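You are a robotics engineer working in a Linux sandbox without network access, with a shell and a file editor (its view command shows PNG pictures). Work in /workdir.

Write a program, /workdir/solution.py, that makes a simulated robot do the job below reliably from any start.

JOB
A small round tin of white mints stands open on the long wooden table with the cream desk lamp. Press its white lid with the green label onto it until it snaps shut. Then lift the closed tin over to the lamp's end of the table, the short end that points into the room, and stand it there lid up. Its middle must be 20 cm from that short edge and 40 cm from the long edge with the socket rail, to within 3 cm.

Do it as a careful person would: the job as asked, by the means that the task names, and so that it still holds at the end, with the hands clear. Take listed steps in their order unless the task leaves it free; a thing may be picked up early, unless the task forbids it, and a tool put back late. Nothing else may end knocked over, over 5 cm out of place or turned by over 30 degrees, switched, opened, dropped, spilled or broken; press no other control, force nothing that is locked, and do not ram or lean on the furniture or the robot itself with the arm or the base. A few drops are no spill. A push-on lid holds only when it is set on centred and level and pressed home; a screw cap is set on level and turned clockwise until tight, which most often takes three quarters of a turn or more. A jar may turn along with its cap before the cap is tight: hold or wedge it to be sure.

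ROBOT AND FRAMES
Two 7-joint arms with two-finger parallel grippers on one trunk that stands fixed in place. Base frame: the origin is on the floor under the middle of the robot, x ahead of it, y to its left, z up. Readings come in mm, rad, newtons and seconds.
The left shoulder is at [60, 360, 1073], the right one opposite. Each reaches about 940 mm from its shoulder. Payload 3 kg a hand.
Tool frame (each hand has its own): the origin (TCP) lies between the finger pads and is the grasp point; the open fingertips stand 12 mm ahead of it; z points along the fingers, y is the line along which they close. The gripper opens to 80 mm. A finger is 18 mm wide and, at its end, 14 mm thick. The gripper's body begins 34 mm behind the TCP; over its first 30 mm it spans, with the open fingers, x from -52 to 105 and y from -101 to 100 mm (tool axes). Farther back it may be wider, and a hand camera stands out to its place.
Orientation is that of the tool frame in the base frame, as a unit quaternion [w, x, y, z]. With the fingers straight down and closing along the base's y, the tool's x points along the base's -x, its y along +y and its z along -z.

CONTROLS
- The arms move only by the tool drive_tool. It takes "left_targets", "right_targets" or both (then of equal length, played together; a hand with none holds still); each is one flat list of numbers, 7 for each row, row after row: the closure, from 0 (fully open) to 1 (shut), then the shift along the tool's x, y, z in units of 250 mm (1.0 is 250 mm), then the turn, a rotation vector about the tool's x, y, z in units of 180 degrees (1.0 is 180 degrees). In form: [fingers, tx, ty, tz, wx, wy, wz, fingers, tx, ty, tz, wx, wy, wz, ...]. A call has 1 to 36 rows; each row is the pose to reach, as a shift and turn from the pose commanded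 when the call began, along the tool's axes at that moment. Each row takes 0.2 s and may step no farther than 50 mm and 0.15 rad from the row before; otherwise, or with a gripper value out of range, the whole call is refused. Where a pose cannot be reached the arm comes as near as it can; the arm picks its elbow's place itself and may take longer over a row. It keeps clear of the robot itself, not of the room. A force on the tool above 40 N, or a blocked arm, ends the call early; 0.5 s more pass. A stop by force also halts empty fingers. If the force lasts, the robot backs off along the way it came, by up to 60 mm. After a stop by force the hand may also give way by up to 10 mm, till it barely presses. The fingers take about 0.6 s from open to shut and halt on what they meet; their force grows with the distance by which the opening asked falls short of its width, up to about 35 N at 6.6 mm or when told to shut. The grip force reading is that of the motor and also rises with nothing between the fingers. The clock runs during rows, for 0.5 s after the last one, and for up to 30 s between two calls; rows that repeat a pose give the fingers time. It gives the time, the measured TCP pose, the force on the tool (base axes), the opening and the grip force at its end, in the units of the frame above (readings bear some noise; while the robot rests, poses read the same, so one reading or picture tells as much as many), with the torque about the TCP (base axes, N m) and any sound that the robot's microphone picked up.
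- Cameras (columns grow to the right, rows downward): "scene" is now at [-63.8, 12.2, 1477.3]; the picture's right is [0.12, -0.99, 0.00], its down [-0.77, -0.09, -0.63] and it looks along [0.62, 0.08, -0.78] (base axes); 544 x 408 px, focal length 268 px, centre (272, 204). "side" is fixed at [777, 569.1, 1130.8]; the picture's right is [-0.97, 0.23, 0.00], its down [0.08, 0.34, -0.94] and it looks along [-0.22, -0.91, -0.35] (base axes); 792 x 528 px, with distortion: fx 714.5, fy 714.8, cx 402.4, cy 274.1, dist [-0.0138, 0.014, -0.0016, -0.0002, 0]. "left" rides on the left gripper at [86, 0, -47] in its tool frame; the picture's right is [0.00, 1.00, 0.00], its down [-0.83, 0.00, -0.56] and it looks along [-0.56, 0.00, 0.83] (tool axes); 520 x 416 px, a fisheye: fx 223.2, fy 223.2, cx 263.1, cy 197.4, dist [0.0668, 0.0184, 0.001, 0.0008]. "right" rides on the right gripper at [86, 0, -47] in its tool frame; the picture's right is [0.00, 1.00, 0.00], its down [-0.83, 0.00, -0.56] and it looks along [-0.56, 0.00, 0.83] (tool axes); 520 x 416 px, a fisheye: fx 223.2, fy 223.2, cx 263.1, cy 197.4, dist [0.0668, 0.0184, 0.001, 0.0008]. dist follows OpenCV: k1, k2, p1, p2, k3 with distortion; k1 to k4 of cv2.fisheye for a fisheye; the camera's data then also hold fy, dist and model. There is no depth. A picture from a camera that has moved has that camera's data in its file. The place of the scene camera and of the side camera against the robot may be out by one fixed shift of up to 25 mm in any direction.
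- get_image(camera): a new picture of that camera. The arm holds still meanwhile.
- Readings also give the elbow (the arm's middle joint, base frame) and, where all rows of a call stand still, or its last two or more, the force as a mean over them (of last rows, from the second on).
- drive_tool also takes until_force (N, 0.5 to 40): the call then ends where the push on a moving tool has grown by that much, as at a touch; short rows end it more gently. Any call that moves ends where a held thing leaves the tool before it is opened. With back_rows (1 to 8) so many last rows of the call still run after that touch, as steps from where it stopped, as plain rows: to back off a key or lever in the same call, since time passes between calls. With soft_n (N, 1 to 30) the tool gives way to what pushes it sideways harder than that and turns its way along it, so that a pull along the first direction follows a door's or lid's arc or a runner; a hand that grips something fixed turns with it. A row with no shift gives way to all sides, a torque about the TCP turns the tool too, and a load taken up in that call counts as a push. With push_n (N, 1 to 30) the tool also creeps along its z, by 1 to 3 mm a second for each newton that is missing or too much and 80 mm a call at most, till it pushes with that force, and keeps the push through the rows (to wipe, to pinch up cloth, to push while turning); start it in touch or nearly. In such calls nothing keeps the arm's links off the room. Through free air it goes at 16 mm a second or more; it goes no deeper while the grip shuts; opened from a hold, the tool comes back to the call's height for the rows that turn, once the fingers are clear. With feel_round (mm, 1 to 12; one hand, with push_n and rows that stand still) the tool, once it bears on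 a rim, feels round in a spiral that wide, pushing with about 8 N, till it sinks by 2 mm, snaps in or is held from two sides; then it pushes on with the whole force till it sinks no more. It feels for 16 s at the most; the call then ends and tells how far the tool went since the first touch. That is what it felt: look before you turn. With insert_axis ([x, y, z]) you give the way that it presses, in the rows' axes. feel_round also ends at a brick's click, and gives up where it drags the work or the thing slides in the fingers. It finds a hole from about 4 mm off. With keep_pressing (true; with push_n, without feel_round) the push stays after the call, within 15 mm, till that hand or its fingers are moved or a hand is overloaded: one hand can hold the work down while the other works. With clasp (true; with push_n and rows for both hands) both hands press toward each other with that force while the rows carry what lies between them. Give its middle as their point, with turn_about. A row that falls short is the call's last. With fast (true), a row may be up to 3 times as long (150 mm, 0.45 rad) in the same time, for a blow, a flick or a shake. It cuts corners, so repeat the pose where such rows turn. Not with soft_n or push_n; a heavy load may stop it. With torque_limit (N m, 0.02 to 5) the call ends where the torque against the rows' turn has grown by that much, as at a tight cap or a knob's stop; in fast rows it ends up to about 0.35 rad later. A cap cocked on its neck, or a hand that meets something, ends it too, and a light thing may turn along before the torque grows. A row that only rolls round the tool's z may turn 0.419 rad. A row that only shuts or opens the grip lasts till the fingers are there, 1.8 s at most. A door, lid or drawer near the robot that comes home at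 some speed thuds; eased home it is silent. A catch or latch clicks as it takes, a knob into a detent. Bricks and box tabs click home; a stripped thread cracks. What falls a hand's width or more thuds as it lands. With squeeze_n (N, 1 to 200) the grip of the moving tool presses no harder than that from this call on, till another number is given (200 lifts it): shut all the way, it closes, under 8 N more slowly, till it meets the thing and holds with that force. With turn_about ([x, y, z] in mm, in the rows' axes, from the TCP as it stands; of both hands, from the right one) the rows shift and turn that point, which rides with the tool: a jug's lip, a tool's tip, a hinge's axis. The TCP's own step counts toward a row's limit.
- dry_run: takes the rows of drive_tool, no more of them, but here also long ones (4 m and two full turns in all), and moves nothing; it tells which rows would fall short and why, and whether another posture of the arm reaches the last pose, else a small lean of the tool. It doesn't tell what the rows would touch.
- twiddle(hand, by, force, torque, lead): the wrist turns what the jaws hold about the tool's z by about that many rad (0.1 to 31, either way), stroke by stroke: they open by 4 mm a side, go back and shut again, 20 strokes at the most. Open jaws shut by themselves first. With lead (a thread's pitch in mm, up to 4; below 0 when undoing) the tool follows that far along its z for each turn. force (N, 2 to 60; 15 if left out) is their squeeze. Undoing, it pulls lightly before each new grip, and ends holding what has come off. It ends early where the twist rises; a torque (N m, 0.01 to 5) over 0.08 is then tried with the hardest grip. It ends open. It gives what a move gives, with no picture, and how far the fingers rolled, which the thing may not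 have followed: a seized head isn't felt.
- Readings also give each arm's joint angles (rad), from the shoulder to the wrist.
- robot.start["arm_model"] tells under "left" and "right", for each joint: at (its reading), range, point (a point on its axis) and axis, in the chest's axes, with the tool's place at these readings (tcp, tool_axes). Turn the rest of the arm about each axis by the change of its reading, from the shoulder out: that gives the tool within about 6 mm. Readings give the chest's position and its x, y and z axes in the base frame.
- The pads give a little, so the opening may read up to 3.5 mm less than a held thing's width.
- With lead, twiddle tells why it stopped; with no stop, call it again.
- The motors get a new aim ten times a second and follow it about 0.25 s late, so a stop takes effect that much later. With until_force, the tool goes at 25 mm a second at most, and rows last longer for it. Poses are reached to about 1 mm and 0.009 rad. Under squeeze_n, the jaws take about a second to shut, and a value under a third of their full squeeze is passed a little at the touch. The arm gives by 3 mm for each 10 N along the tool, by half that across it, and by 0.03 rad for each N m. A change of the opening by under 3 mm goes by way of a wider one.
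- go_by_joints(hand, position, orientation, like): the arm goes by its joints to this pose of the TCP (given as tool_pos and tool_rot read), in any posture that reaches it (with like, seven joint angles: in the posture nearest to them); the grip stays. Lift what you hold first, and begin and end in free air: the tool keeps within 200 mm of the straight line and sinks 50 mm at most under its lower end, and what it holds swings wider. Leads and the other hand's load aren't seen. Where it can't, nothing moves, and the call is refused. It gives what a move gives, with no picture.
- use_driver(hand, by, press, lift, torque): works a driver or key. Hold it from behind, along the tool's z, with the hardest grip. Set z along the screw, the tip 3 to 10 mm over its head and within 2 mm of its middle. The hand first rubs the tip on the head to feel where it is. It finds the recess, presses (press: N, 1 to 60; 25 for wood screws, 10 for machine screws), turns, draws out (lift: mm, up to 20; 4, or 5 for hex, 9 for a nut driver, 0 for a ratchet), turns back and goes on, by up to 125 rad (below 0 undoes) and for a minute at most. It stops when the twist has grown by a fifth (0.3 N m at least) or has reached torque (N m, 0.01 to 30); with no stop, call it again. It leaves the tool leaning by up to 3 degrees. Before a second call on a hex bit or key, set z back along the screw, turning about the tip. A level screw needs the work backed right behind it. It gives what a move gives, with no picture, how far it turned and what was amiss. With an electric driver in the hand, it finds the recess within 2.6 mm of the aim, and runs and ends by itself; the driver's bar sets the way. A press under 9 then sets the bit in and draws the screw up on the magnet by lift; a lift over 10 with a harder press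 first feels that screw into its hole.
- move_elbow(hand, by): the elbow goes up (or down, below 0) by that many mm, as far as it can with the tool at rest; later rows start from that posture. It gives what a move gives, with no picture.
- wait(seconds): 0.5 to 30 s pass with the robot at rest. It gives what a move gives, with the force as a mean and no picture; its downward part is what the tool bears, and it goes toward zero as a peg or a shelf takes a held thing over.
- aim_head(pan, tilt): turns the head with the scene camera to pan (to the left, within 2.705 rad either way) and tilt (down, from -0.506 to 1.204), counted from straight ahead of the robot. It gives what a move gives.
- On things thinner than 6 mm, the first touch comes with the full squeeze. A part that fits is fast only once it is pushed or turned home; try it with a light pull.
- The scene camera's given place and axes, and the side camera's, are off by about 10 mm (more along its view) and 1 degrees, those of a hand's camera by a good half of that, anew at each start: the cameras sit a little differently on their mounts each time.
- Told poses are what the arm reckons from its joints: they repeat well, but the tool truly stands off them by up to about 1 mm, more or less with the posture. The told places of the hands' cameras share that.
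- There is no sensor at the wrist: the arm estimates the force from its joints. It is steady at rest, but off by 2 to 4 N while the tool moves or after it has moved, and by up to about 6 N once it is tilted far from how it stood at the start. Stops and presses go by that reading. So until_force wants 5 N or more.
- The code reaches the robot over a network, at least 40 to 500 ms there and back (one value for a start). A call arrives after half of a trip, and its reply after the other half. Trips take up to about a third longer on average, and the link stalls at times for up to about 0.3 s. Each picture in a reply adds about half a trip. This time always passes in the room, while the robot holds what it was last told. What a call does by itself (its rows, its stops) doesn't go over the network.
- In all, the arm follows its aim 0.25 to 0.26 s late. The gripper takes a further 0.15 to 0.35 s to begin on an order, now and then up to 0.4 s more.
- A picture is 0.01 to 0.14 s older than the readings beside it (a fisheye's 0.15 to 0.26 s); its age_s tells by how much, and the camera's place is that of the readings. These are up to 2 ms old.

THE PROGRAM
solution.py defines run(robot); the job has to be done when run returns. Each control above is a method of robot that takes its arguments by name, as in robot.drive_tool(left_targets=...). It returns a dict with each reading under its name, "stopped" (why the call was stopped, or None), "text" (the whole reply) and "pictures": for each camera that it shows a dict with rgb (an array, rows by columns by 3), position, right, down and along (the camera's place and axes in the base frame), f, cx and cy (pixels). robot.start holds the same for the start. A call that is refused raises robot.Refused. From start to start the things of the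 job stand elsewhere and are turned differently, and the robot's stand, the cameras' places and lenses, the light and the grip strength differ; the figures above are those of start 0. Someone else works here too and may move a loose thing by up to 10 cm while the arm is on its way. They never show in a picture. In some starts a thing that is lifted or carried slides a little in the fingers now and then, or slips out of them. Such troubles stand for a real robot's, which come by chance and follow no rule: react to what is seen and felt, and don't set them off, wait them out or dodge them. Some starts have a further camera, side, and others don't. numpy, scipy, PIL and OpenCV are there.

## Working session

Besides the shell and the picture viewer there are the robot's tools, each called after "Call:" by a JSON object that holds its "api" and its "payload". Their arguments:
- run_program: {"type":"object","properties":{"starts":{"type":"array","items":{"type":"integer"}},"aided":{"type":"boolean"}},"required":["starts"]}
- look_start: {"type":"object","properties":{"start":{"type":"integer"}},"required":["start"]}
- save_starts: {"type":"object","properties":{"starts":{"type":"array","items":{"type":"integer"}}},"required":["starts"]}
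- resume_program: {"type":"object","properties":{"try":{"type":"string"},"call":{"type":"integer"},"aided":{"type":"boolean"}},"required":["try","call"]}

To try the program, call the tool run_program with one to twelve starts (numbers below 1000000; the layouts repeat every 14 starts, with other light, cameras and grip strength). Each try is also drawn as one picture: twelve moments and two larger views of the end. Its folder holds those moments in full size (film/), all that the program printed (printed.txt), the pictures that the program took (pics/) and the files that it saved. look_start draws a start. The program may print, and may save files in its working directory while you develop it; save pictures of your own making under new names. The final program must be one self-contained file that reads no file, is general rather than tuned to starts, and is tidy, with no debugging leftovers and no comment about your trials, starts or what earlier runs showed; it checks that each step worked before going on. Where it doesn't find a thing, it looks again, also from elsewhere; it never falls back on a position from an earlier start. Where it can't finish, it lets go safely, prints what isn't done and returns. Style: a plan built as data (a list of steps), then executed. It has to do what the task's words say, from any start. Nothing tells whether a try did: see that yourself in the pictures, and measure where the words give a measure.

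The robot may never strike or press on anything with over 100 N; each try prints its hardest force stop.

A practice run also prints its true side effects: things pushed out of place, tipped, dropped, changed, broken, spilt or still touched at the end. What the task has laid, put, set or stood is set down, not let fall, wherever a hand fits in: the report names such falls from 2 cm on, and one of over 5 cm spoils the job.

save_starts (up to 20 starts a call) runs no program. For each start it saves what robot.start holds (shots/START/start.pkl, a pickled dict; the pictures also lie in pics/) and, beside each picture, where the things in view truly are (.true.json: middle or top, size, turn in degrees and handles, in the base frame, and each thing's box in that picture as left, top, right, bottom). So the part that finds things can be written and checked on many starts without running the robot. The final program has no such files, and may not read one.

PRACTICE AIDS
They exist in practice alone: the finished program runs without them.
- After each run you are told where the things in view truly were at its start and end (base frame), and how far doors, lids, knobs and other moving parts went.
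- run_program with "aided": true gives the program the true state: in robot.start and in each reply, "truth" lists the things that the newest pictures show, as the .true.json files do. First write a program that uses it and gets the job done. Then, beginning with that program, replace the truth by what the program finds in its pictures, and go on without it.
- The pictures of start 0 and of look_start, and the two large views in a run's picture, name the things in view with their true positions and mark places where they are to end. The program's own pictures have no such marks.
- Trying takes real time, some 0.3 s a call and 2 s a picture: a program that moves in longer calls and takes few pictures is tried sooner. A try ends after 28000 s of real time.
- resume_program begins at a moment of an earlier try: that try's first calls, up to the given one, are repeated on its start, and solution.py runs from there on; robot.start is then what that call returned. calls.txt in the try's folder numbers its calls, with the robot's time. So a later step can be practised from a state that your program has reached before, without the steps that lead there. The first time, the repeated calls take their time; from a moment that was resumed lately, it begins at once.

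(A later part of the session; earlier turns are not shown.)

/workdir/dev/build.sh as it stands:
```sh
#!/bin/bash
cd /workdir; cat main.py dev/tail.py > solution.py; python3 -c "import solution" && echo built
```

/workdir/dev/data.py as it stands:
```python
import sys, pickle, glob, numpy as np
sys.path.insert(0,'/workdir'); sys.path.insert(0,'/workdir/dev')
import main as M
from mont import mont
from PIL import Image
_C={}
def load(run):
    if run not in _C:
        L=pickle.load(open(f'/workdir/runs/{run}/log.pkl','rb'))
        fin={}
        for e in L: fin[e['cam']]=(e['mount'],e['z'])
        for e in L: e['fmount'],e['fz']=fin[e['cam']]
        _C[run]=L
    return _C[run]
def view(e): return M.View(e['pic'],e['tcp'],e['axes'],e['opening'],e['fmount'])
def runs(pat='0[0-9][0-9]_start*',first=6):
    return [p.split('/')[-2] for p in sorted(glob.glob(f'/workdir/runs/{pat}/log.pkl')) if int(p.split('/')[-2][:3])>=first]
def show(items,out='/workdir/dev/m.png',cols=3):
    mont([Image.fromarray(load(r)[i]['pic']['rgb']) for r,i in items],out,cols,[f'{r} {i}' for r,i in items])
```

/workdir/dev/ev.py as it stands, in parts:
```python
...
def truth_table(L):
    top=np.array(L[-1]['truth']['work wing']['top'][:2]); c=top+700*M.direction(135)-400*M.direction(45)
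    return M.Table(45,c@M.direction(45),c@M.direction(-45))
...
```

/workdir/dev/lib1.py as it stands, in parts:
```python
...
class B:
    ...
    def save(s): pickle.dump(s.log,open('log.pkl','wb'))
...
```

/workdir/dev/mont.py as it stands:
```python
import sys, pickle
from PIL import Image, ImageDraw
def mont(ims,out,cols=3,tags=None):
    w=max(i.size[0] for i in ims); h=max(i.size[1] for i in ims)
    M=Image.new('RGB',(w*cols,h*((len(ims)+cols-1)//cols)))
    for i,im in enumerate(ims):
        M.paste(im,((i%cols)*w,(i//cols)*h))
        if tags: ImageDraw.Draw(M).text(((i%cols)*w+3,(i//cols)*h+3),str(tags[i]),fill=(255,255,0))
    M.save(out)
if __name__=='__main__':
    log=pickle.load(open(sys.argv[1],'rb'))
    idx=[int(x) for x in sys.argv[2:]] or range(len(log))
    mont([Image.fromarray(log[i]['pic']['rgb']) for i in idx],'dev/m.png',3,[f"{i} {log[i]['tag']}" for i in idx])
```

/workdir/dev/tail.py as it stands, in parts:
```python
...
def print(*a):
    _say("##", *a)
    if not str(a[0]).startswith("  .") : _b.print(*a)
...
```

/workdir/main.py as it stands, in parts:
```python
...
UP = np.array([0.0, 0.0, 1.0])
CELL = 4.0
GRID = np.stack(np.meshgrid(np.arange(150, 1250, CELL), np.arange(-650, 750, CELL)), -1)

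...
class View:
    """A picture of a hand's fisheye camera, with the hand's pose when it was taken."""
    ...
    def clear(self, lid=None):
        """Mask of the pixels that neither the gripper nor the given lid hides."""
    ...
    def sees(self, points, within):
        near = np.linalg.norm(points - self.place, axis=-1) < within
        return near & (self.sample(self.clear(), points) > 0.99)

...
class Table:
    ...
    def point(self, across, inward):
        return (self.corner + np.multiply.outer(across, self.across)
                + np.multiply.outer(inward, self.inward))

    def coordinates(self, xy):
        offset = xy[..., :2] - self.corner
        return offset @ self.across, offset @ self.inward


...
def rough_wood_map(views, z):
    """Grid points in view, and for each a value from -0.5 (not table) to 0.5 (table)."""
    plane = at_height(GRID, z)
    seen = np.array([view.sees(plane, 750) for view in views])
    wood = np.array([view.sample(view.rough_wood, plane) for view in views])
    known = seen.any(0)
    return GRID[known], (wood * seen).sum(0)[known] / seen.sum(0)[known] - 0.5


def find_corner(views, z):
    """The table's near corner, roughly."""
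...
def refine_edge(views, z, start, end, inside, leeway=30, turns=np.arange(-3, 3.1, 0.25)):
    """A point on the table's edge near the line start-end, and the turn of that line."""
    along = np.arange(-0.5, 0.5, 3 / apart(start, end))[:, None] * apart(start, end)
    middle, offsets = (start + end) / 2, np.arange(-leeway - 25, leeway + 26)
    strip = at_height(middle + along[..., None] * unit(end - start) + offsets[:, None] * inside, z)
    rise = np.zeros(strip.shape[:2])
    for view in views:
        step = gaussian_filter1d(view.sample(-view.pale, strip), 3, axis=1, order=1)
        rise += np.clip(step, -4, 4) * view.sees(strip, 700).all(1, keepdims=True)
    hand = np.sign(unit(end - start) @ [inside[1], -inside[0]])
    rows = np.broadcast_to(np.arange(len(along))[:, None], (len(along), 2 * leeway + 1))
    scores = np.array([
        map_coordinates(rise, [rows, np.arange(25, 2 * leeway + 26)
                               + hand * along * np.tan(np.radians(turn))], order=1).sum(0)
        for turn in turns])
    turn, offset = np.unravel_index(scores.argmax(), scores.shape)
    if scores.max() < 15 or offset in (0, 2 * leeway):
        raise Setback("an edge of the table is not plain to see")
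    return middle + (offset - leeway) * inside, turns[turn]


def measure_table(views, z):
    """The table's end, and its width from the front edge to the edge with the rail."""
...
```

Call:
{"api": "run_program", "payload": {"starts": [2,4,5,7,8,10,11,12,13,14], "aided": true}}

```text
start 2: the program ran to its end; ended at 150 s after 103 calls; force stops 0; side effects: none; picture: runs/008_start2/film.png
truly, at the start (base frame, mm): mint tin middle [576.0, 37.0, 760.0], turned 21.0 degrees; work wing top [1082.0, -233.0, 750.0], turned -135.0 degrees; mint middle [569.0, 53.0, 757.0], turned 20.0 degrees; mint middle [592.0, 43.0, 757.0], turned 20.0 degrees; mint middle [560.0, 30.0, 757.0], turned 20.0 degrees; mint middle [583.0, 21.0, 757.0], turned 20.0 degrees; desk lamp middle [870.0, 262.0, 946.0], turned -45.0 degrees; session card middle [863.0, 85.0, 751.0], turned -43.0 degrees; lamp switch middle [873.0, 265.0, 774.0], turned to -12.0 degrees (shut -12.0, open 12.0); mint tin lid middle [778.0, -283.0, 753.0], turned -135.0 degrees
truly, at the end (base frame, mm): mint tin middle [727.0, 123.0, 760.0], turned 53.0 degrees; work wing top [1082.0, -233.0, 750.0], turned -135.0 degrees; mint middle [713.0, 132.0, 757.0], turned 53.0 degrees; mint tin lid middle [727.0, 123.0, 769.0], turned -11.0 degrees; desk lamp middle [870.0, 262.0, 946.0], turned -45.0 degrees; mint middle [717.0, 108.0, 757.0], turned 53.0 degrees
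truly, parts that move: lamp switch turns from -12 (shut) to 12 (open) degrees: -12 at the start, -12 to -12 on the way, -12 at the end; disc player play key slides from 0 (shut) to 2 (open) mm: -0 at the start, -0 to -0 on the way, -0 at the end; disc player next key slides from 0 (shut) to 2 (open) mm: -0 at the start, -0 to -0 on the way, -0 at the end; disc player stop key slides from 0 (shut) to 2 (open) mm: -0 at the start, -0 to -0 on the way, -0 at the end; disc player lid turns from 0 (shut) to 100 (open) degrees: -0 at the start, -0 to -0 on the way, -0 at the end
find the table
calibrate the left camera
measure where the tin is to stand
  the tin is to stand at [728. 123.]
calibrate the right camera
find the tin and its lid
press the lid onto the tin till it snaps
stand the closed tin at the lamp's end
take the hands clear
done: the closed tin stands 0 mm from its place
true goal [728. 121.]
time 149.9 pics 27

start 4: the program ran to its end; ended at 161 s after 104 calls; force stops 0; side effects: none; picture: runs/008_start4/film.png
truly, at the start (base frame, mm): mint tin middle [568.0, 6.0, 760.0], turned -39.0 degrees; work wing top [1082.0, -163.0, 750.0], turned -135.0 degrees; mint middle [558.0, -8.0, 757.0], turned -39.0 degrees; mint middle [581.0, -4.0, 757.0], turned -39.0 degrees; mint middle [554.0, 16.0, 757.0], turned -39.0 degrees; mint middle [578.0, 20.0, 757.0], turned -39.0 degrees; mint tin lid middle [778.0, -212.0, 753.0], turned -135.0 degrees; disc tray middle [933.0, -35.0, 755.0], turned -36.0 degrees
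truly, at the end (base frame, mm): mint tin middle [727.0, 194.0, 760.0], turned -58.0 degrees; work wing top [1082.0, -163.0, 750.0], turned -135.0 degrees; mint middle [717.0, 208.0, 757.0], turned -58.0 degrees; mint tin lid middle [727.0, 194.0, 769.0], turned -113.0 degrees; mint middle [714.0, 184.0, 757.0], turned -58.0 degrees; desk lamp middle [870.0, 332.0, 946.0], turned -45.0 degrees
truly, parts that move: lamp switch turns from -12 (shut) to 12 (open) degrees: -12 at the start, -12 to -12 on the way, -12 at the end; disc player play key slides from 0 (shut) to 2 (open) mm: -0 at the start, -0 to -0 on the way, -0 at the end; disc player next key slides from 0 (shut) to 2 (open) mm: -0 at the start, -0 to -0 on the way, -0 at the end; disc player stop key slides from 0 (shut) to 2 (open) mm: -0 at the start, -0 to -0 on the way, -0 at the end; disc player lid turns from 0 (shut) to 100 (open) degrees: -0 at the start, -0 to -0 on the way, -0 at the end
find the table
calibrate the left camera
measure where the tin is to stand
  the tin is to stand at [729. 193.]
calibrate the right camera
find the tin and its lid
press the lid onto the tin till it snaps
stand the closed tin at the lamp's end
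take the hands clear
done: the closed tin stands 0 mm from its place
true goal [728. 191.]
time 161.3 pics 27

start 5: the program ran to its end; ended at 60 s after 43 calls; force stops 0; side effects: none; picture: runs/008_start5/film.png
truly, at the start (base frame, mm): mint tin middle [575.0, 29.0, 760.0], turned 160.0 degrees; work wing top [1153.0, -162.0, 750.0], turned -135.0 degrees; mint middle [579.0, 46.0, 757.0], turned 160.0 degrees; mint middle [559.0, 35.0, 757.0], turned 160.0 degrees; mint middle [591.0, 24.0, 757.0], turned 160.0 degrees; mint middle [569.0, 13.0, 757.0], turned 160.0 degrees; desk lamp middle [941.0, 333.0, 946.0], turned -45.0 degrees; mint tin lid middle [849.0, -212.0, 753.0], turned -135.0 degrees; lamp switch middle [944.0, 336.0, 774.0], turned to -12.0 degrees (shut -12.0, open 12.0); session card middle [933.0, 156.0, 751.0], turned -43.0 degrees
truly, at the end (base frame, mm): mint tin middle [575.0, 29.0, 760.0], turned 160.0 degrees; work wing top [1153.0, -162.0, 750.0], turned -135.0 degrees; mint middle [579.0, 46.0, 757.0], turned 160.0 degrees; mint middle [559.0, 35.0, 757.0], turned 160.0 degrees
truly, parts that move: lamp switch turns from -12 (shut) to 12 (open) degrees: -12 at the start, -12 to -12 on the way, -12 at the end
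find the table
calibrate the left camera
measure where the tin is to stand
  setback: an edge of the table is not plain to see
measure where the tin is to stand
  setback: an edge of the table is not plain to see
measure where the tin is to stand
  setback: an edge of the table is not plain to see
not done: measure where the tin is to stand; calibrate the right camera; find the tin and its lid; press the lid onto the tin till it snaps; stand the closed tin at the lamp's end; take the hands clear
true goal [799. 192.]
time 60.3 pics 13

start 7: the program ran to its end; ended at 63 s after 43 calls; force stops 0; side effects: none; picture: runs/008_start7/film.png
truly, at the start (base frame, mm): mint tin middle [585.0, -43.0, 760.0], turned -58.0 degrees; work wing top [1117.0, -198.0, 750.0], turned -135.0 degrees; mint middle [594.0, -57.0, 757.0], turned -58.0 degrees; mint middle [571.0, -53.0, 757.0], turned -58.0 degrees; mint middle [575.0, -29.0, 757.0], turned -58.0 degrees; mint middle [599.0, -34.0, 757.0], turned -58.0 degrees; desk lamp middle [905.0, 297.0, 946.0], turned -45.0 degrees; mint tin lid middle [813.0, -247.0, 753.0], turned -135.0 degrees; session card middle [898.0, 120.0, 751.0], turned -43.0 degrees; lamp switch middle [908.0, 300.0, 774.0], turned to -12.0 degrees (shut -12.0, open 12.0)
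truly, at the end (base frame, mm): mint tin middle [585.0, -43.0, 760.0], turned -58.0 degrees; work wing top [1117.0, -198.0, 750.0], turned -135.0 degrees; mint middle [571.0, -53.0, 757.0], turned -58.0 degrees; mint middle [594.0, -57.0, 757.0], turned -58.0 degrees; mint tin lid middle [813.0, -247.0, 753.0], turned -135.0 degrees; mint middle [575.0, -29.0, 757.0], turned -58.0 degrees
truly, parts that move: lamp switch turns from -12 (shut) to 12 (open) degrees: -12 at the start, -12 to -12 on the way, -12 at the end
find the table
calibrate the left camera
measure where the tin is to stand
  setback: an edge of the table is not plain to see
measure where the tin is to stand
  setback: an edge of the table is not plain to see
measure where the tin is to stand
  setback: an edge of the table is not plain to see
not done: measure where the tin is to stand; calibrate the right camera; find the tin and its lid; press the lid onto the tin till it snaps; stand the closed tin at the lamp's end; take the hands clear
true goal [763. 156.]
time 63.3 pics 13

start 8: the program ran to its end; ended at 186 s after 103 calls; force stops 0; side effects: none; picture: runs/008_start8/film.png
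truly, at the start (base frame, mm): mint tin middle [595.0, -49.0, 760.0], turned 67.0 degrees; work wing top [1117.0, -198.0, 750.0], turned -135.0 degrees; desk lamp middle [905.0, 297.0, 946.0], turned -45.0 degrees; mint middle [601.0, -33.0, 757.0], turned 67.0 degrees; mint tin lid middle [813.0, -247.0, 753.0], turned -135.0 degrees; mint middle [579.0, -43.0, 757.0], turned 67.0 degrees; mint middle [589.0, -65.0, 757.0], turned 67.0 degrees; lamp switch middle [908.0, 300.0, 774.0], turned to -12.0 degrees (shut -12.0, open 12.0); mint middle [611.0, -54.0, 757.0], turned 67.0 degrees; session card middle [898.0, 120.0, 751.0], turned -43.0 degrees
truly, at the end (base frame, mm): mint tin middle [762.0, 159.0, 760.0], turned 89.0 degrees; work wing top [1117.0, -198.0, 750.0], turned -135.0 degrees; mint middle [746.0, 159.0, 757.0], turned 89.0 degrees; mint middle [763.0, 177.0, 757.0], turned 89.0 degrees; mint tin lid middle [762.0, 159.0, 769.0], turned -82.0 degrees
truly, parts that move: lamp switch turns from -12 (shut) to 12 (open) degrees: -12 at the start, -12 to -12 on the way, -12 at the end; disc player play key slides from 0 (shut) to 2 (open) mm: -0 at the start, -0 to -0 on the way, -0 at the end; disc player next key slides from 0 (shut) to 2 (open) mm: -0 at the start, -0 to -0 on the way, -0 at the end; disc player stop key slides from 0 (shut) to 2 (open) mm: -0 at the start, -0 to -0 on the way, -0 at the end; disc player lid turns from 0 (shut) to 100 (open) degrees: -0 at the start, -0 to -0 on the way, -0 at the end
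find the table
calibrate the left camera
measure where the tin is to stand
  the tin is to stand at [761. 158.]
calibrate the right camera
find the tin and its lid
press the lid onto the tin till it snaps
stand the closed tin at the lamp's end
take the hands clear
done: the closed tin stands 0 mm from its place
true goal [763. 156.]
time 185.8 pics 27

start 10: the program ran to its end; ended at 174 s after 105 calls; force stops 0; side effects: none; picture: runs/008_start10/film.png
truly, at the start (base frame, mm): mint tin middle [745.0, -49.0, 760.0], turned 156.0 degrees; work wing top [1082.0, -162.0, 750.0], turned -135.0 degrees; mint middle [729.0, -42.0, 757.0], turned 156.0 degrees; mint middle [750.0, -33.0, 757.0], turned 156.0 degrees; mint tin lid middle [778.0, -212.0, 753.0], turned -135.0 degrees; mint middle [738.0, -64.0, 757.0], turned 156.0 degrees; mint middle [760.0, -55.0, 757.0], turned 156.0 degrees; session card middle [863.0, 156.0, 751.0], turned -43.0 degrees; desk lamp middle [870.0, 333.0, 946.0], turned -45.0 degrees; lamp switch middle [873.0, 336.0, 774.0], turned to -12.0 degrees (shut -12.0, open 12.0)
truly, at the end (base frame, mm): mint tin middle [725.0, 193.0, 760.0], turned 152.0 degrees; work wing top [1082.0, -162.0, 750.0], turned -135.0 degrees; mint middle [711.0, 202.0, 757.0], turned 152.0 degrees; mint tin lid middle [725.0, 193.0, 769.0], turned -106.0 degrees; mint middle [732.0, 210.0, 757.0], turned 152.0 degrees; mint middle [718.0, 179.0, 757.0], turned 152.0 degrees; mint middle [741.0, 187.0, 757.0], turned 152.0 degrees; desk lamp middle [870.0, 333.0, 946.0], turned -45.0 degrees
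truly, parts that move: lamp switch turns from -12 (shut) to 12 (open) degrees: -12 at the start, -12 to -12 on the way, -12 at the end; disc player play key slides from 0 (shut) to 2 (open) mm: -0 at the start, -0 to -0 on the way, -0 at the end; disc player next key slides from 0 (shut) to 2 (open) mm: -0 at the start, -0 to -0 on the way, -0 at the end; disc player stop key slides from 0 (shut) to 2 (open) mm: -0 at the start, -0 to -0 on the way, -0 at the end; disc player lid turns from 0 (shut) to 100 (open) degrees: -0 at the start, -0 to -0 on the way, -0 at the end
find the table
calibrate the left camera
measure where the tin is to stand
  the tin is to stand at [724. 192.]
calibrate the right camera
find the tin and its lid
press the lid onto the tin till it snaps
stand the closed tin at the lamp's end
take the hands clear
done: the closed tin stands 1 mm from its place
true goal [728. 192.]
time 174.2 pics 27

start 11: the program ran to its end; ended at 182 s after 104 calls; force stops 0; side effects: none; picture: runs/008_start11/film.png
truly, at the start (base frame, mm): mint tin middle [661.0, -43.0, 760.0], turned 42.0 degrees; work wing top [1117.0, -269.0, 750.0], turned -135.0 degrees; mint middle [649.0, -31.0, 757.0], turned 42.0 degrees; mint middle [674.0, -32.0, 757.0], turned 42.0 degrees; desk lamp middle [905.0, 226.0, 946.0], turned -45.0 degrees; mint middle [649.0, -55.0, 757.0], turned 42.0 degrees; mint middle [674.0, -55.0, 757.0], turned 42.0 degrees; lamp switch middle [908.0, 230.0, 774.0], turned to -12.0 degrees (shut -12.0, open 12.0); session card middle [898.0, 49.0, 751.0], turned -43.0 degrees; mint tin lid middle [813.0, -318.0, 753.0], turned -135.0 degrees
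truly, at the end (base frame, mm): mint tin middle [760.0, 85.0, 760.0], turned 64.0 degrees; work wing top [1117.0, -269.0, 750.0], turned -135.0 degrees
truly, parts that move: lamp switch turns from -12 (shut) to 12 (open) degrees: -12 at the start, -12 to -12 on the way, -12 at the end; disc player play key slides from 0 (shut) to 2 (open) mm: -0 at the start, -0 to -0 on the way, -0 at the end; disc player next key slides from 0 (shut) to 2 (open) mm: -0 at the start, -0 to -0 on the way, -0 at the end; disc player stop key slides from 0 (shut) to 2 (open) mm: -0 at the start, -0 to -0 on the way, -0 at the end; disc player lid turns from 0 (shut) to 100 (open) degrees: -0 at the start, -0 to -0 on the way, -0 at the end
find the table
calibrate the left camera
measure where the tin is to stand
  the tin is to stand at [760.  86.]
calibrate the right camera
find the tin and its lid
press the lid onto the tin till it snaps
stand the closed tin at the lamp's end
take the hands clear
done: the closed tin stands 1 mm from its place
true goal [763.  85.]
time 182.2 pics 27

start 12: the program ran to its end; ended at 58 s after 42 calls; force stops 0; side effects: none; picture: runs/008_start12/film.png
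truly, at the start (base frame, mm): mint tin middle [819.0, 27.0, 760.0], turned -150.0 degrees; work wing top [1117.0, -198.0, 750.0], turned -135.0 degrees; mint tin lid middle [813.0, -247.0, 753.0], turned -135.0 degrees; mint middle [809.0, 41.0, 757.0], turned -150.0 degrees; mint middle [804.0, 19.0, 757.0], turned -150.0 degrees; desk lamp middle [905.0, 297.0, 946.0], turned -45.0 degrees; mint middle [833.0, 36.0, 757.0], turned -150.0 degrees; mint middle [828.0, 13.0, 757.0], turned -150.0 degrees; session card middle [898.0, 120.0, 751.0], turned -43.0 degrees; lamp switch middle [908.0, 300.0, 774.0], turned to -12.0 degrees (shut -12.0, open 12.0)
truly, at the end (base frame, mm): mint tin middle [819.0, 27.0, 760.0], turned -150.0 degrees; work wing top [1117.0, -198.0, 750.0], turned -135.0 degrees; mint tin lid middle [813.0, -247.0, 753.0], turned -135.0 degrees
truly, parts that move: lamp switch turns from -12 (shut) to 12 (open) degrees: -12 at the start, -12 to -12 on the way, -12 at the end
find the table
calibrate the left camera
measure where the tin is to stand
  setback: an edge of the table is not plain to see
measure where the tin is to stand
  setback: an edge of the table is not plain to see
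measure where the tin is to stand
  setback: an edge of the table is not plain to see
not done: measure where the tin is to stand; calibrate the right camera; find the tin and its lid; press the lid onto the tin till it snaps; stand the closed tin at the lamp's end; take the hands clear
true goal [763. 156.]
time 58.0 pics 13

start 13: the program ran to its end; ended at 166 s after 104 calls; force stops 0; side effects: none; picture: runs/008_start13/film.png
truly, at the start (base frame, mm): mint tin middle [655.0, 40.0, 760.0], turned 120.0 degrees; work wing top [1117.0, -198.0, 750.0], turned -135.0 degrees; desk lamp middle [905.0, 297.0, 946.0], turned -45.0 degrees; mint middle [647.0, 55.0, 757.0], turned 119.0 degrees; mint middle [669.0, 50.0, 757.0], turned 119.0 degrees; mint middle [641.0, 32.0, 757.0], turned 119.0 degrees; mint middle [665.0, 26.0, 757.0], turned 119.0 degrees; lamp switch middle [908.0, 300.0, 774.0], turned to -12.0 degrees (shut -12.0, open 12.0); mint tin lid middle [813.0, -247.0, 753.0], turned -135.0 degrees; session card middle [898.0, 120.0, 751.0], turned -43.0 degrees
truly, at the end (base frame, mm): mint tin middle [762.0, 159.0, 760.0], turned 82.0 degrees; work wing top [1117.0, -198.0, 750.0], turned -135.0 degrees; mint tin lid middle [762.0, 159.0, 769.0], turned -117.0 degrees; mint middle [765.0, 175.0, 757.0], turned 82.0 degrees
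truly, parts that move: lamp switch turns from -12 (shut) to 12 (open) degrees: -12 at the start, -12 to -12 on the way, -12 at the end; disc player play key slides from 0 (shut) to 2 (open) mm: -0 at the start, -0 to -0 on the way, -0 at the end; disc player next key slides from 0 (shut) to 2 (open) mm: -0 at the start, -0 to -0 on the way, -0 at the end; disc player stop key slides from 0 (shut) to 2 (open) mm: -0 at the start, -0 to -0 on the way, -0 at the end; disc player lid turns from 0 (shut) to 100 (open) degrees: -0 at the start, -0 to -0 on the way, -0 at the end
find the table
calibrate the left camera
measure where the tin is to stand
  the tin is to stand at [761. 160.]
calibrate the right camera
find the tin and its lid
press the lid onto the tin till it snaps
stand the closed tin at the lamp's end
take the hands clear
done: the closed tin stands 1 mm from its place
true goal [763. 156.]
time 166.2 pics 27

start 14: the program ran to its end; ended at 62 s after 42 calls; force stops 0; side effects: none; picture: runs/008_start14/film.png
truly, at the start (base frame, mm): mint tin middle [672.0, -257.0, 760.0], turned 67.0 degrees; work wing top [1153.0, -233.0, 750.0], turned -135.0 degrees; mint middle [656.0, -251.0, 757.0], turned 67.0 degrees; mint middle [666.0, -273.0, 757.0], turned 67.0 degrees; mint middle [678.0, -242.0, 757.0], turned 67.0 degrees; mint middle [688.0, -263.0, 757.0], turned 67.0 degrees
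truly, at the end (base frame, mm): mint tin middle [672.0, -257.0, 760.0], turned 67.0 degrees; work wing top [1153.0, -233.0, 750.0], turned -135.0 degrees; mint middle [666.0, -273.0, 757.0], turned 67.0 degrees; mint middle [656.0, -251.0, 757.0], turned 67.0 degrees; mint middle [688.0, -263.0, 757.0], turned 67.0 degrees; mint middle [678.0, -242.0, 757.0], turned 67.0 degrees
truly, parts that move: lamp switch turns from -12 (shut) to 12 (open) degrees: -12 at the start, -12 to -12 on the way, -12 at the end; disc player play key slides from 0 (shut) to 2 (open) mm: -0 at the start, -0 to -0 on the way, -0 at the end
find the table
calibrate the left camera
measure where the tin is to stand
  setback: an edge of the table is not plain to see
measure where the tin is to stand
  setback: an edge of the table is not plain to see
measure where the tin is to stand
  setback: an edge of the table is not plain to see
not done: measure where the tin is to stand; calibrate the right camera; find the tin and its lid; press the lid onto the tin till it snaps; stand the closed tin at the lamp's end; take the hands clear
true goal [799. 121.]
time 61.6 pics 13
```

```bash
cd /workdir; cat > dev/e6.py <<'EOF'
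from data import *
from ev import truth_table
orig=M.refine_edge
def spy(views,z,a,b,inside,**k):
    try: r=orig(views,z,a,b,inside,**k); print('   ok',np.round(T.coordinates(a)),np.round(T.coordinates(b)),np.round(T.coordinates(r[0])),r[1]); return r
    except M.Setback: print('   FAIL',np.round(T.coordinates(a)),np.round(T.coordinates(b))); raise
M.refine_edge=spy
ims=[]
for r in ['008_start5','008_start7','008_start12','008_start14']:
    L=load(r); T=truth_table(L); print(r)
    V=[view(e) for e in L[:8] if e['cam']=='left']
    try: M.measure_table(V,L[0]['fz'])
    except M.Setback: pass
    ims.append(Image.fromarray(L[7]['pic']['rgb']))
    ims.append(Image.fromarray((view(L[7]).rough_wood*255).astype(np.uint8)).convert('RGB'))
mont(ims,'m.png',4)
EOF
cd dev; python3 e6.py
```

```text
008_start5
   ok [-2. -8.] [ -2. 542.] [  4. 267.] 0.0
   ok [-2. -8.] [748.  -8.] [373.  -4.] 0.0
   FAIL [806.  -4.] [806. 346.]
008_start7
   ok [-2. -8.] [ -2. 542.] [  4. 267.] 0.25
   ok [-2. -8.] [748.  -8.] [373.  -2.] 0.5
   FAIL [796.  -5.] [798. 345.]
008_start12
   ok [ 0. -8.] [  0. 542.] [  4. 267.] 0.25
   ok [ 0. -8.] [750.  -8.] [375.  -3.] 0.5
   FAIL [801.  -6.] [804. 344.]
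008_start14
   ok [ -0. -12.] [ -0. 538.] [  2. 263.] 0.25
   ok [ -0. -12.] [750. -12.] [375.  -5.] 0.0
   FAIL [794.  -6.] [795. 344.]
```

View /workdir/dev/m.png

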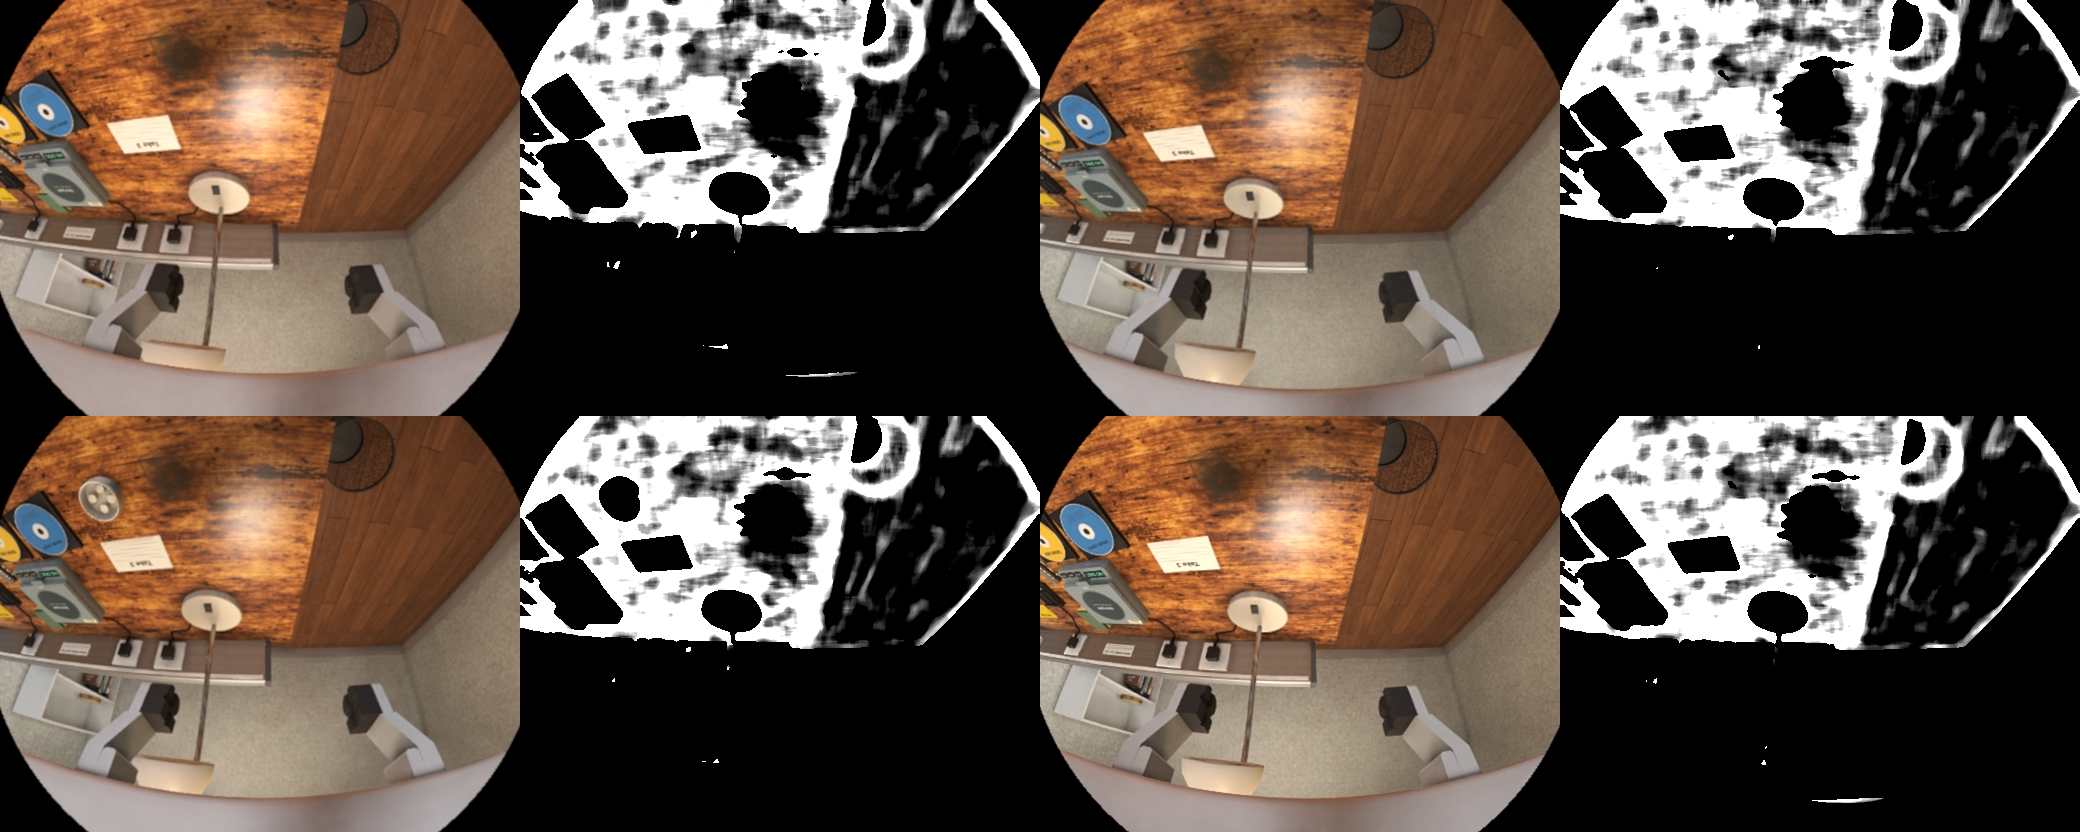

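```bash
cd /workdir; python3 - <<'EOF'
s=open('main.py').read()
s=s.replace("view.sees(strip, 700)","view.sees(strip, EDGE_RANGE)").replace("view.sees(plane, 750) for","view.sees(plane, EDGE_RANGE) for")
s=s.replace("CELL = 4.0\n","EDGE_RANGE = 850.0           # how far off a camera still makes out the table's edges\nCELL = 4.0\n")
open('main.py','w').write(s)
EOF
cat > dev/e6.py <<'EOF'
from data import *
from ev import truth_table
import inspect
src=inspect.getsource(M.refine_edge).replace("    if scores.max() < 15","    far=np.abs(np.arange(scores.shape[1])-offset)>9; NOTE.append((int(scores.max()),int(scores[:,far].max()),int(offset-leeway)))\n    if scores.max() < 15")
M.NOTE=[]; exec(src,M.__dict__)
first=int(sys.argv[1]) if len(sys.argv)>1 else 6
for r in runs(first=first):
    L=load(r); T=truth_table(L); M.NOTE.clear()
    V=[view(e) for e in L[:8] if e['cam']=='left']
    V0=[M.View(e['pic'],e['tcp'],e['axes'],e['opening'],np.zeros(6)) for e in L[:2]]
    c=M.find_corner(V0,750.)
    try: t,w=M.measure_table(V,L[0]['fz']); print(r,c.heading,np.round(T.coordinates(c.corner)),'|',t.heading,np.round(T.coordinates(t.point(w-400,200)),1),M.NOTE)
    except M.Setback as e: print(r,e,M.NOTE)
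    _=__import__('data')._C.clear()
EOF
cd dev; python3 e6.py
```

```text
006_start1 45.0 [-24.  -7.] | 45.25 [402.2 195. ] [(2039, 761, 3), (508, 295, 7), (197, 115, 6)]
007_start0 46.0 [-29. -11.] | 45.125 [399.1 197.9] [(1815, 687, 2), (711, 407, 10), (223, 92, 3)]
007_start10 45.0 [-12.  -9.] | 45.0 [398.7 196.6] [(2321, 1134, 4), (563, 267, 5), (439, 178, 3)]
007_start12 45.0 [-24. -24.] | 45.375 [404.6 196.7] [(2203, 984, 7), (558, 285, 6), (228, 141, 7)]
007_start2 46.0 [-24.   1.] | 45.0 [402.8 198.7] [(2086, 1021, 5), (810, 453, 4), (292, 133, 9)]
007_start3 46.0 [-30.  -6.] | 45.25 [400.7 194.8] [(2092, 914, 4), (466, 283, 9), (312, 117, 7)]
007_start6 45.0 [-10.  -4.] | 45.5 [401.  196.4] [(2116, 958, 9), (660, 353, 4), (317, 160, 6)]
007_start9 45.0 [-16.  -4.] | 45.125 [403.2 197.6] [(2165, 952, 6), (600, 366, 5), (274, 142, 7)]
008_start10 45.0 [-12.  -6.] | 45.0 [399.9 196.3] [(2315, 1126, 4), (592, 285, 4), (468, 125, 2)]
008_start11 46.0 [-23.  -6.] | 45.125 [400. 197.] [(2097, 846, 3), (758, 458, 7), (181, 109, 4)]
008_start12 45.0 [-27. -24.] | 45.375 [404.4 196. ] [(2143, 871, 4), (563, 265, 9), (265, 136, 8)]
008_start13 46.0 [-18. -11.] | 45.25 [401.3 194.9] [(2146, 924, 3), (541, 308, 5), (277, 150, 6)]
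008_start14 45.0 [-28. -10.] | 45.25 [399.5 194.5] [(1922, 766, 2), (877, 525, 7), (248, 136, 5)]
008_start2 46.0 [-24.   4.] | 45.0 [402.3 198.4] [(2044, 1078, 6), (725, 450, 11), (269, 139, 5)]
008_start4 46.0 [-20.  -3.] | 44.625 [402.4 198.9] [(2106, 1094, 3), (544, 251, 10), (279, 151, 8)]
008_start5 46.0 [-23.   1.] | 45.0 [400.8 196.5] [(2202, 1143, 5), (530, 319, 12), (274, 156, 11)]
008_start7 45.0 [-21. -24.] | 45.375 [401.4 196.9] [(2164, 934, 6), (566, 328, 7), (278, 162, 4)]
008_start8 45.0 [-19.  -7.] | 45.0 [400.8 196.2] [(2204, 1255, 4), (620, 451, 4), (315, 120, 7)]
```

```bash
cd /workdir; cat > dev/e7.py <<'EOF'
from data import *
import data
from ev import truth_table
import inspect
src=inspect.getsource(M.refine_edge).replace("    if scores.max() < 15","    NOTE.append((scores[turn],middle,inside,leeway))\n    if scores.max() < 15")
M.NOTE=[]; exec(src,M.__dict__)
from PIL import ImageDraw
im=Image.new('RGB',(1500,500),'white'); D=ImageDraw.Draw(im)
for r in runs(first=8):
    L=load(r); T=truth_table(L); M.NOTE.clear()
    V=[view(e) for e in L[:8] if e['cam']=='left']
    M.measure_table(V,L[0]['fz'])
    for k,(s,mid,ins,lw) in enumerate(M.NOTE):
        P=mid+np.arange(-lw,lw+1)[:,None]*ins; c=T.coordinates(P); x=[c[0],c[1],800-c[0]][k]
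        D.line([(250+500*k+5*a,350-300*b/s.max()) for a,b in zip(x,s)],fill=tuple(np.random.randint(0,200,3)))
        D.line([(250+500*k,0),(250+500*k,500)],fill='red')
    data._C.clear()
im.save('m.png')
EOF
cd dev; python3 e7.py
```

```text
(no output)
```

View /workdir/dev/m.png

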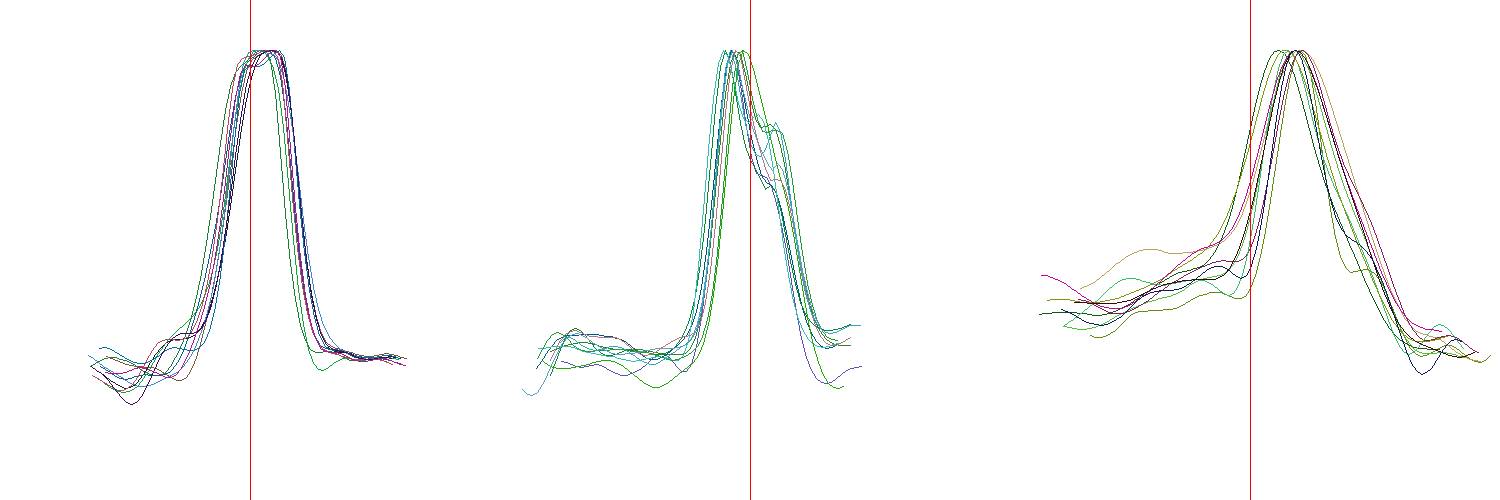

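```bash
cd /workdir; dev/build.sh; for d in runs/008_start{2,4,8,10,11,13}; do echo $d; grep -E "\.miss|\.seated|snap$|mount" $d/debug.txt | grep -v "## press" | sed 's/stopped in.*got//; s/##//' | cut -c1-120; done
```

```text
built
runs/008_start2
  28.2    mount [-0.09  0.23  0.29] [ 4.3 -6.9  7.4] z 750.64 1.7s
  62.3    mount [0.28 0.05 0.26] [ 0.2  4.4 -8.3] z 749.72 1.5s
  92.3    .miss [-0.9 -1.1 -8.5] tilted 0.1
  94.5    .miss [ 0.5 -0.1 -1. ] tilted 0.1
  99.6    .seated [ 0.3  0.3 23.8] tilted 0.1
 102.2 r 20 g 1.0 {'until_force': 20.0} [575.4, 38.3, 777.8] F [0.3, 0.6, 1.9] o 74.2 stopped in row 10 (right hand): th
runs/008_start4
  30.5    mount [ 0.02  0.06 -0.24] [1.3 0.7 5.1] z 751.79 1.7s
  66.5    mount [-0.23  0.17  0.04] [ 3.1 -1.3 -7.3] z 751.37 1.6s
  97.8    .miss [-1.4 -0.8 -9.1] tilted 0.3
 100.2    .miss [0.1 0.2 0. ] tilted 0.3
 105.5    .seated [-0.1 -0.1 23.7] tilted 0.3
 108.2 r 20 g 1.0 {'until_force': 20.0} [568.3, 6.6, 779.6] F [-1.1, -0.7, 2.5] o 72.6 stopped in row 9 (right hand): th
runs/008_start8
  36.0    mount [-0.03  0.12 -0.09] [-0.2 -1.2  2.4] z 751.66 1.6s
  77.0    mount [-0.27  0.08  0.5 ] [ 0.5  2.9 -7.3] z 751.25 1.6s
 113.1    .miss [ 0.7  0.1 -9.4] tilted 0.1
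 116.3    .miss [-0.2  0.3  0.2] tilted 0.1
 122.5    .seated [ 0.4 -0.1 23.4] tilted 0.1
 125.8 r 20 g 1.0 {'until_force': 20.0} [597.2, -47.5, 778.8] F [1.7, 0.4, 0.9] o 73.6 stopped in row 9 (right hand): th
runs/008_start10
  33.6    mount [-0.71 -0.26 -0.39] [-0.1 -4.9 -2.9] z 749.8 1.8s
  72.3    mount [-0.28  0.31 -0.53] [ 2.7 -2.9 -2.6] z 750.63 1.5s
 104.7    .miss [-0.1  0.1 -9.7] tilted 0.3
 107.5    .miss [0.  0.5 0.3] tilted 0.3
 113.4    .seated [-0.5  0.2 23.8] tilted 0.3
 116.7 r 20 g 1.0 {'until_force': 20.0} [747.1, -47.3, 778.6] F [0.8, -1.5, 2.4] o 72.8 stopped in row 11 (right hand): 
runs/008_start11
  35.7    mount [-0.33  0.2  -0.16] [ 0.4 -0.8  4.8] z 750.47 1.8s
  75.8    mount [0.12 0.4  0.45] [ 4.6 -0.5  6.1] z 750.65 1.8s
 110.7    .miss [-0.2 -0.4 -8.8] tilted 0.4
 113.7    .miss [-0.1 -0.2 -0.5] tilted 0.3
 119.7    .seated [ 0.4 -0.  23.8] tilted 0.3
 123.0 r 20 g 1.0 {'until_force': 20.0} [661.5, -43.3, 778.2] F [0.4, -0.1, 1.7] o 72.5 stopped in row 10 (right hand): 
runs/008_start13
  32.8    mount [ 0.08  0.27 -0.18] [0.4 2.8 4.4] z 750.92 1.9s
  70.1    mount [ 0.22 -0.14  0.45] [ 1.  -2.3 -0.7] z 750.39 1.7s
 102.7    .miss [ 0.5  1.3 -9.6] tilted 0.2
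 105.3    .miss [0.6 0.2 0.1] tilted 0.2
 110.9    .seated [ 0.3  0.  24. ] tilted 0.2
 114.0 r 20 g 1.0 {'until_force': 20.0} [656.7, 41.6, 779.0] F [1.8, -1.3, 2.8] o 73.2 stopped in row 10 (right hand): t
```

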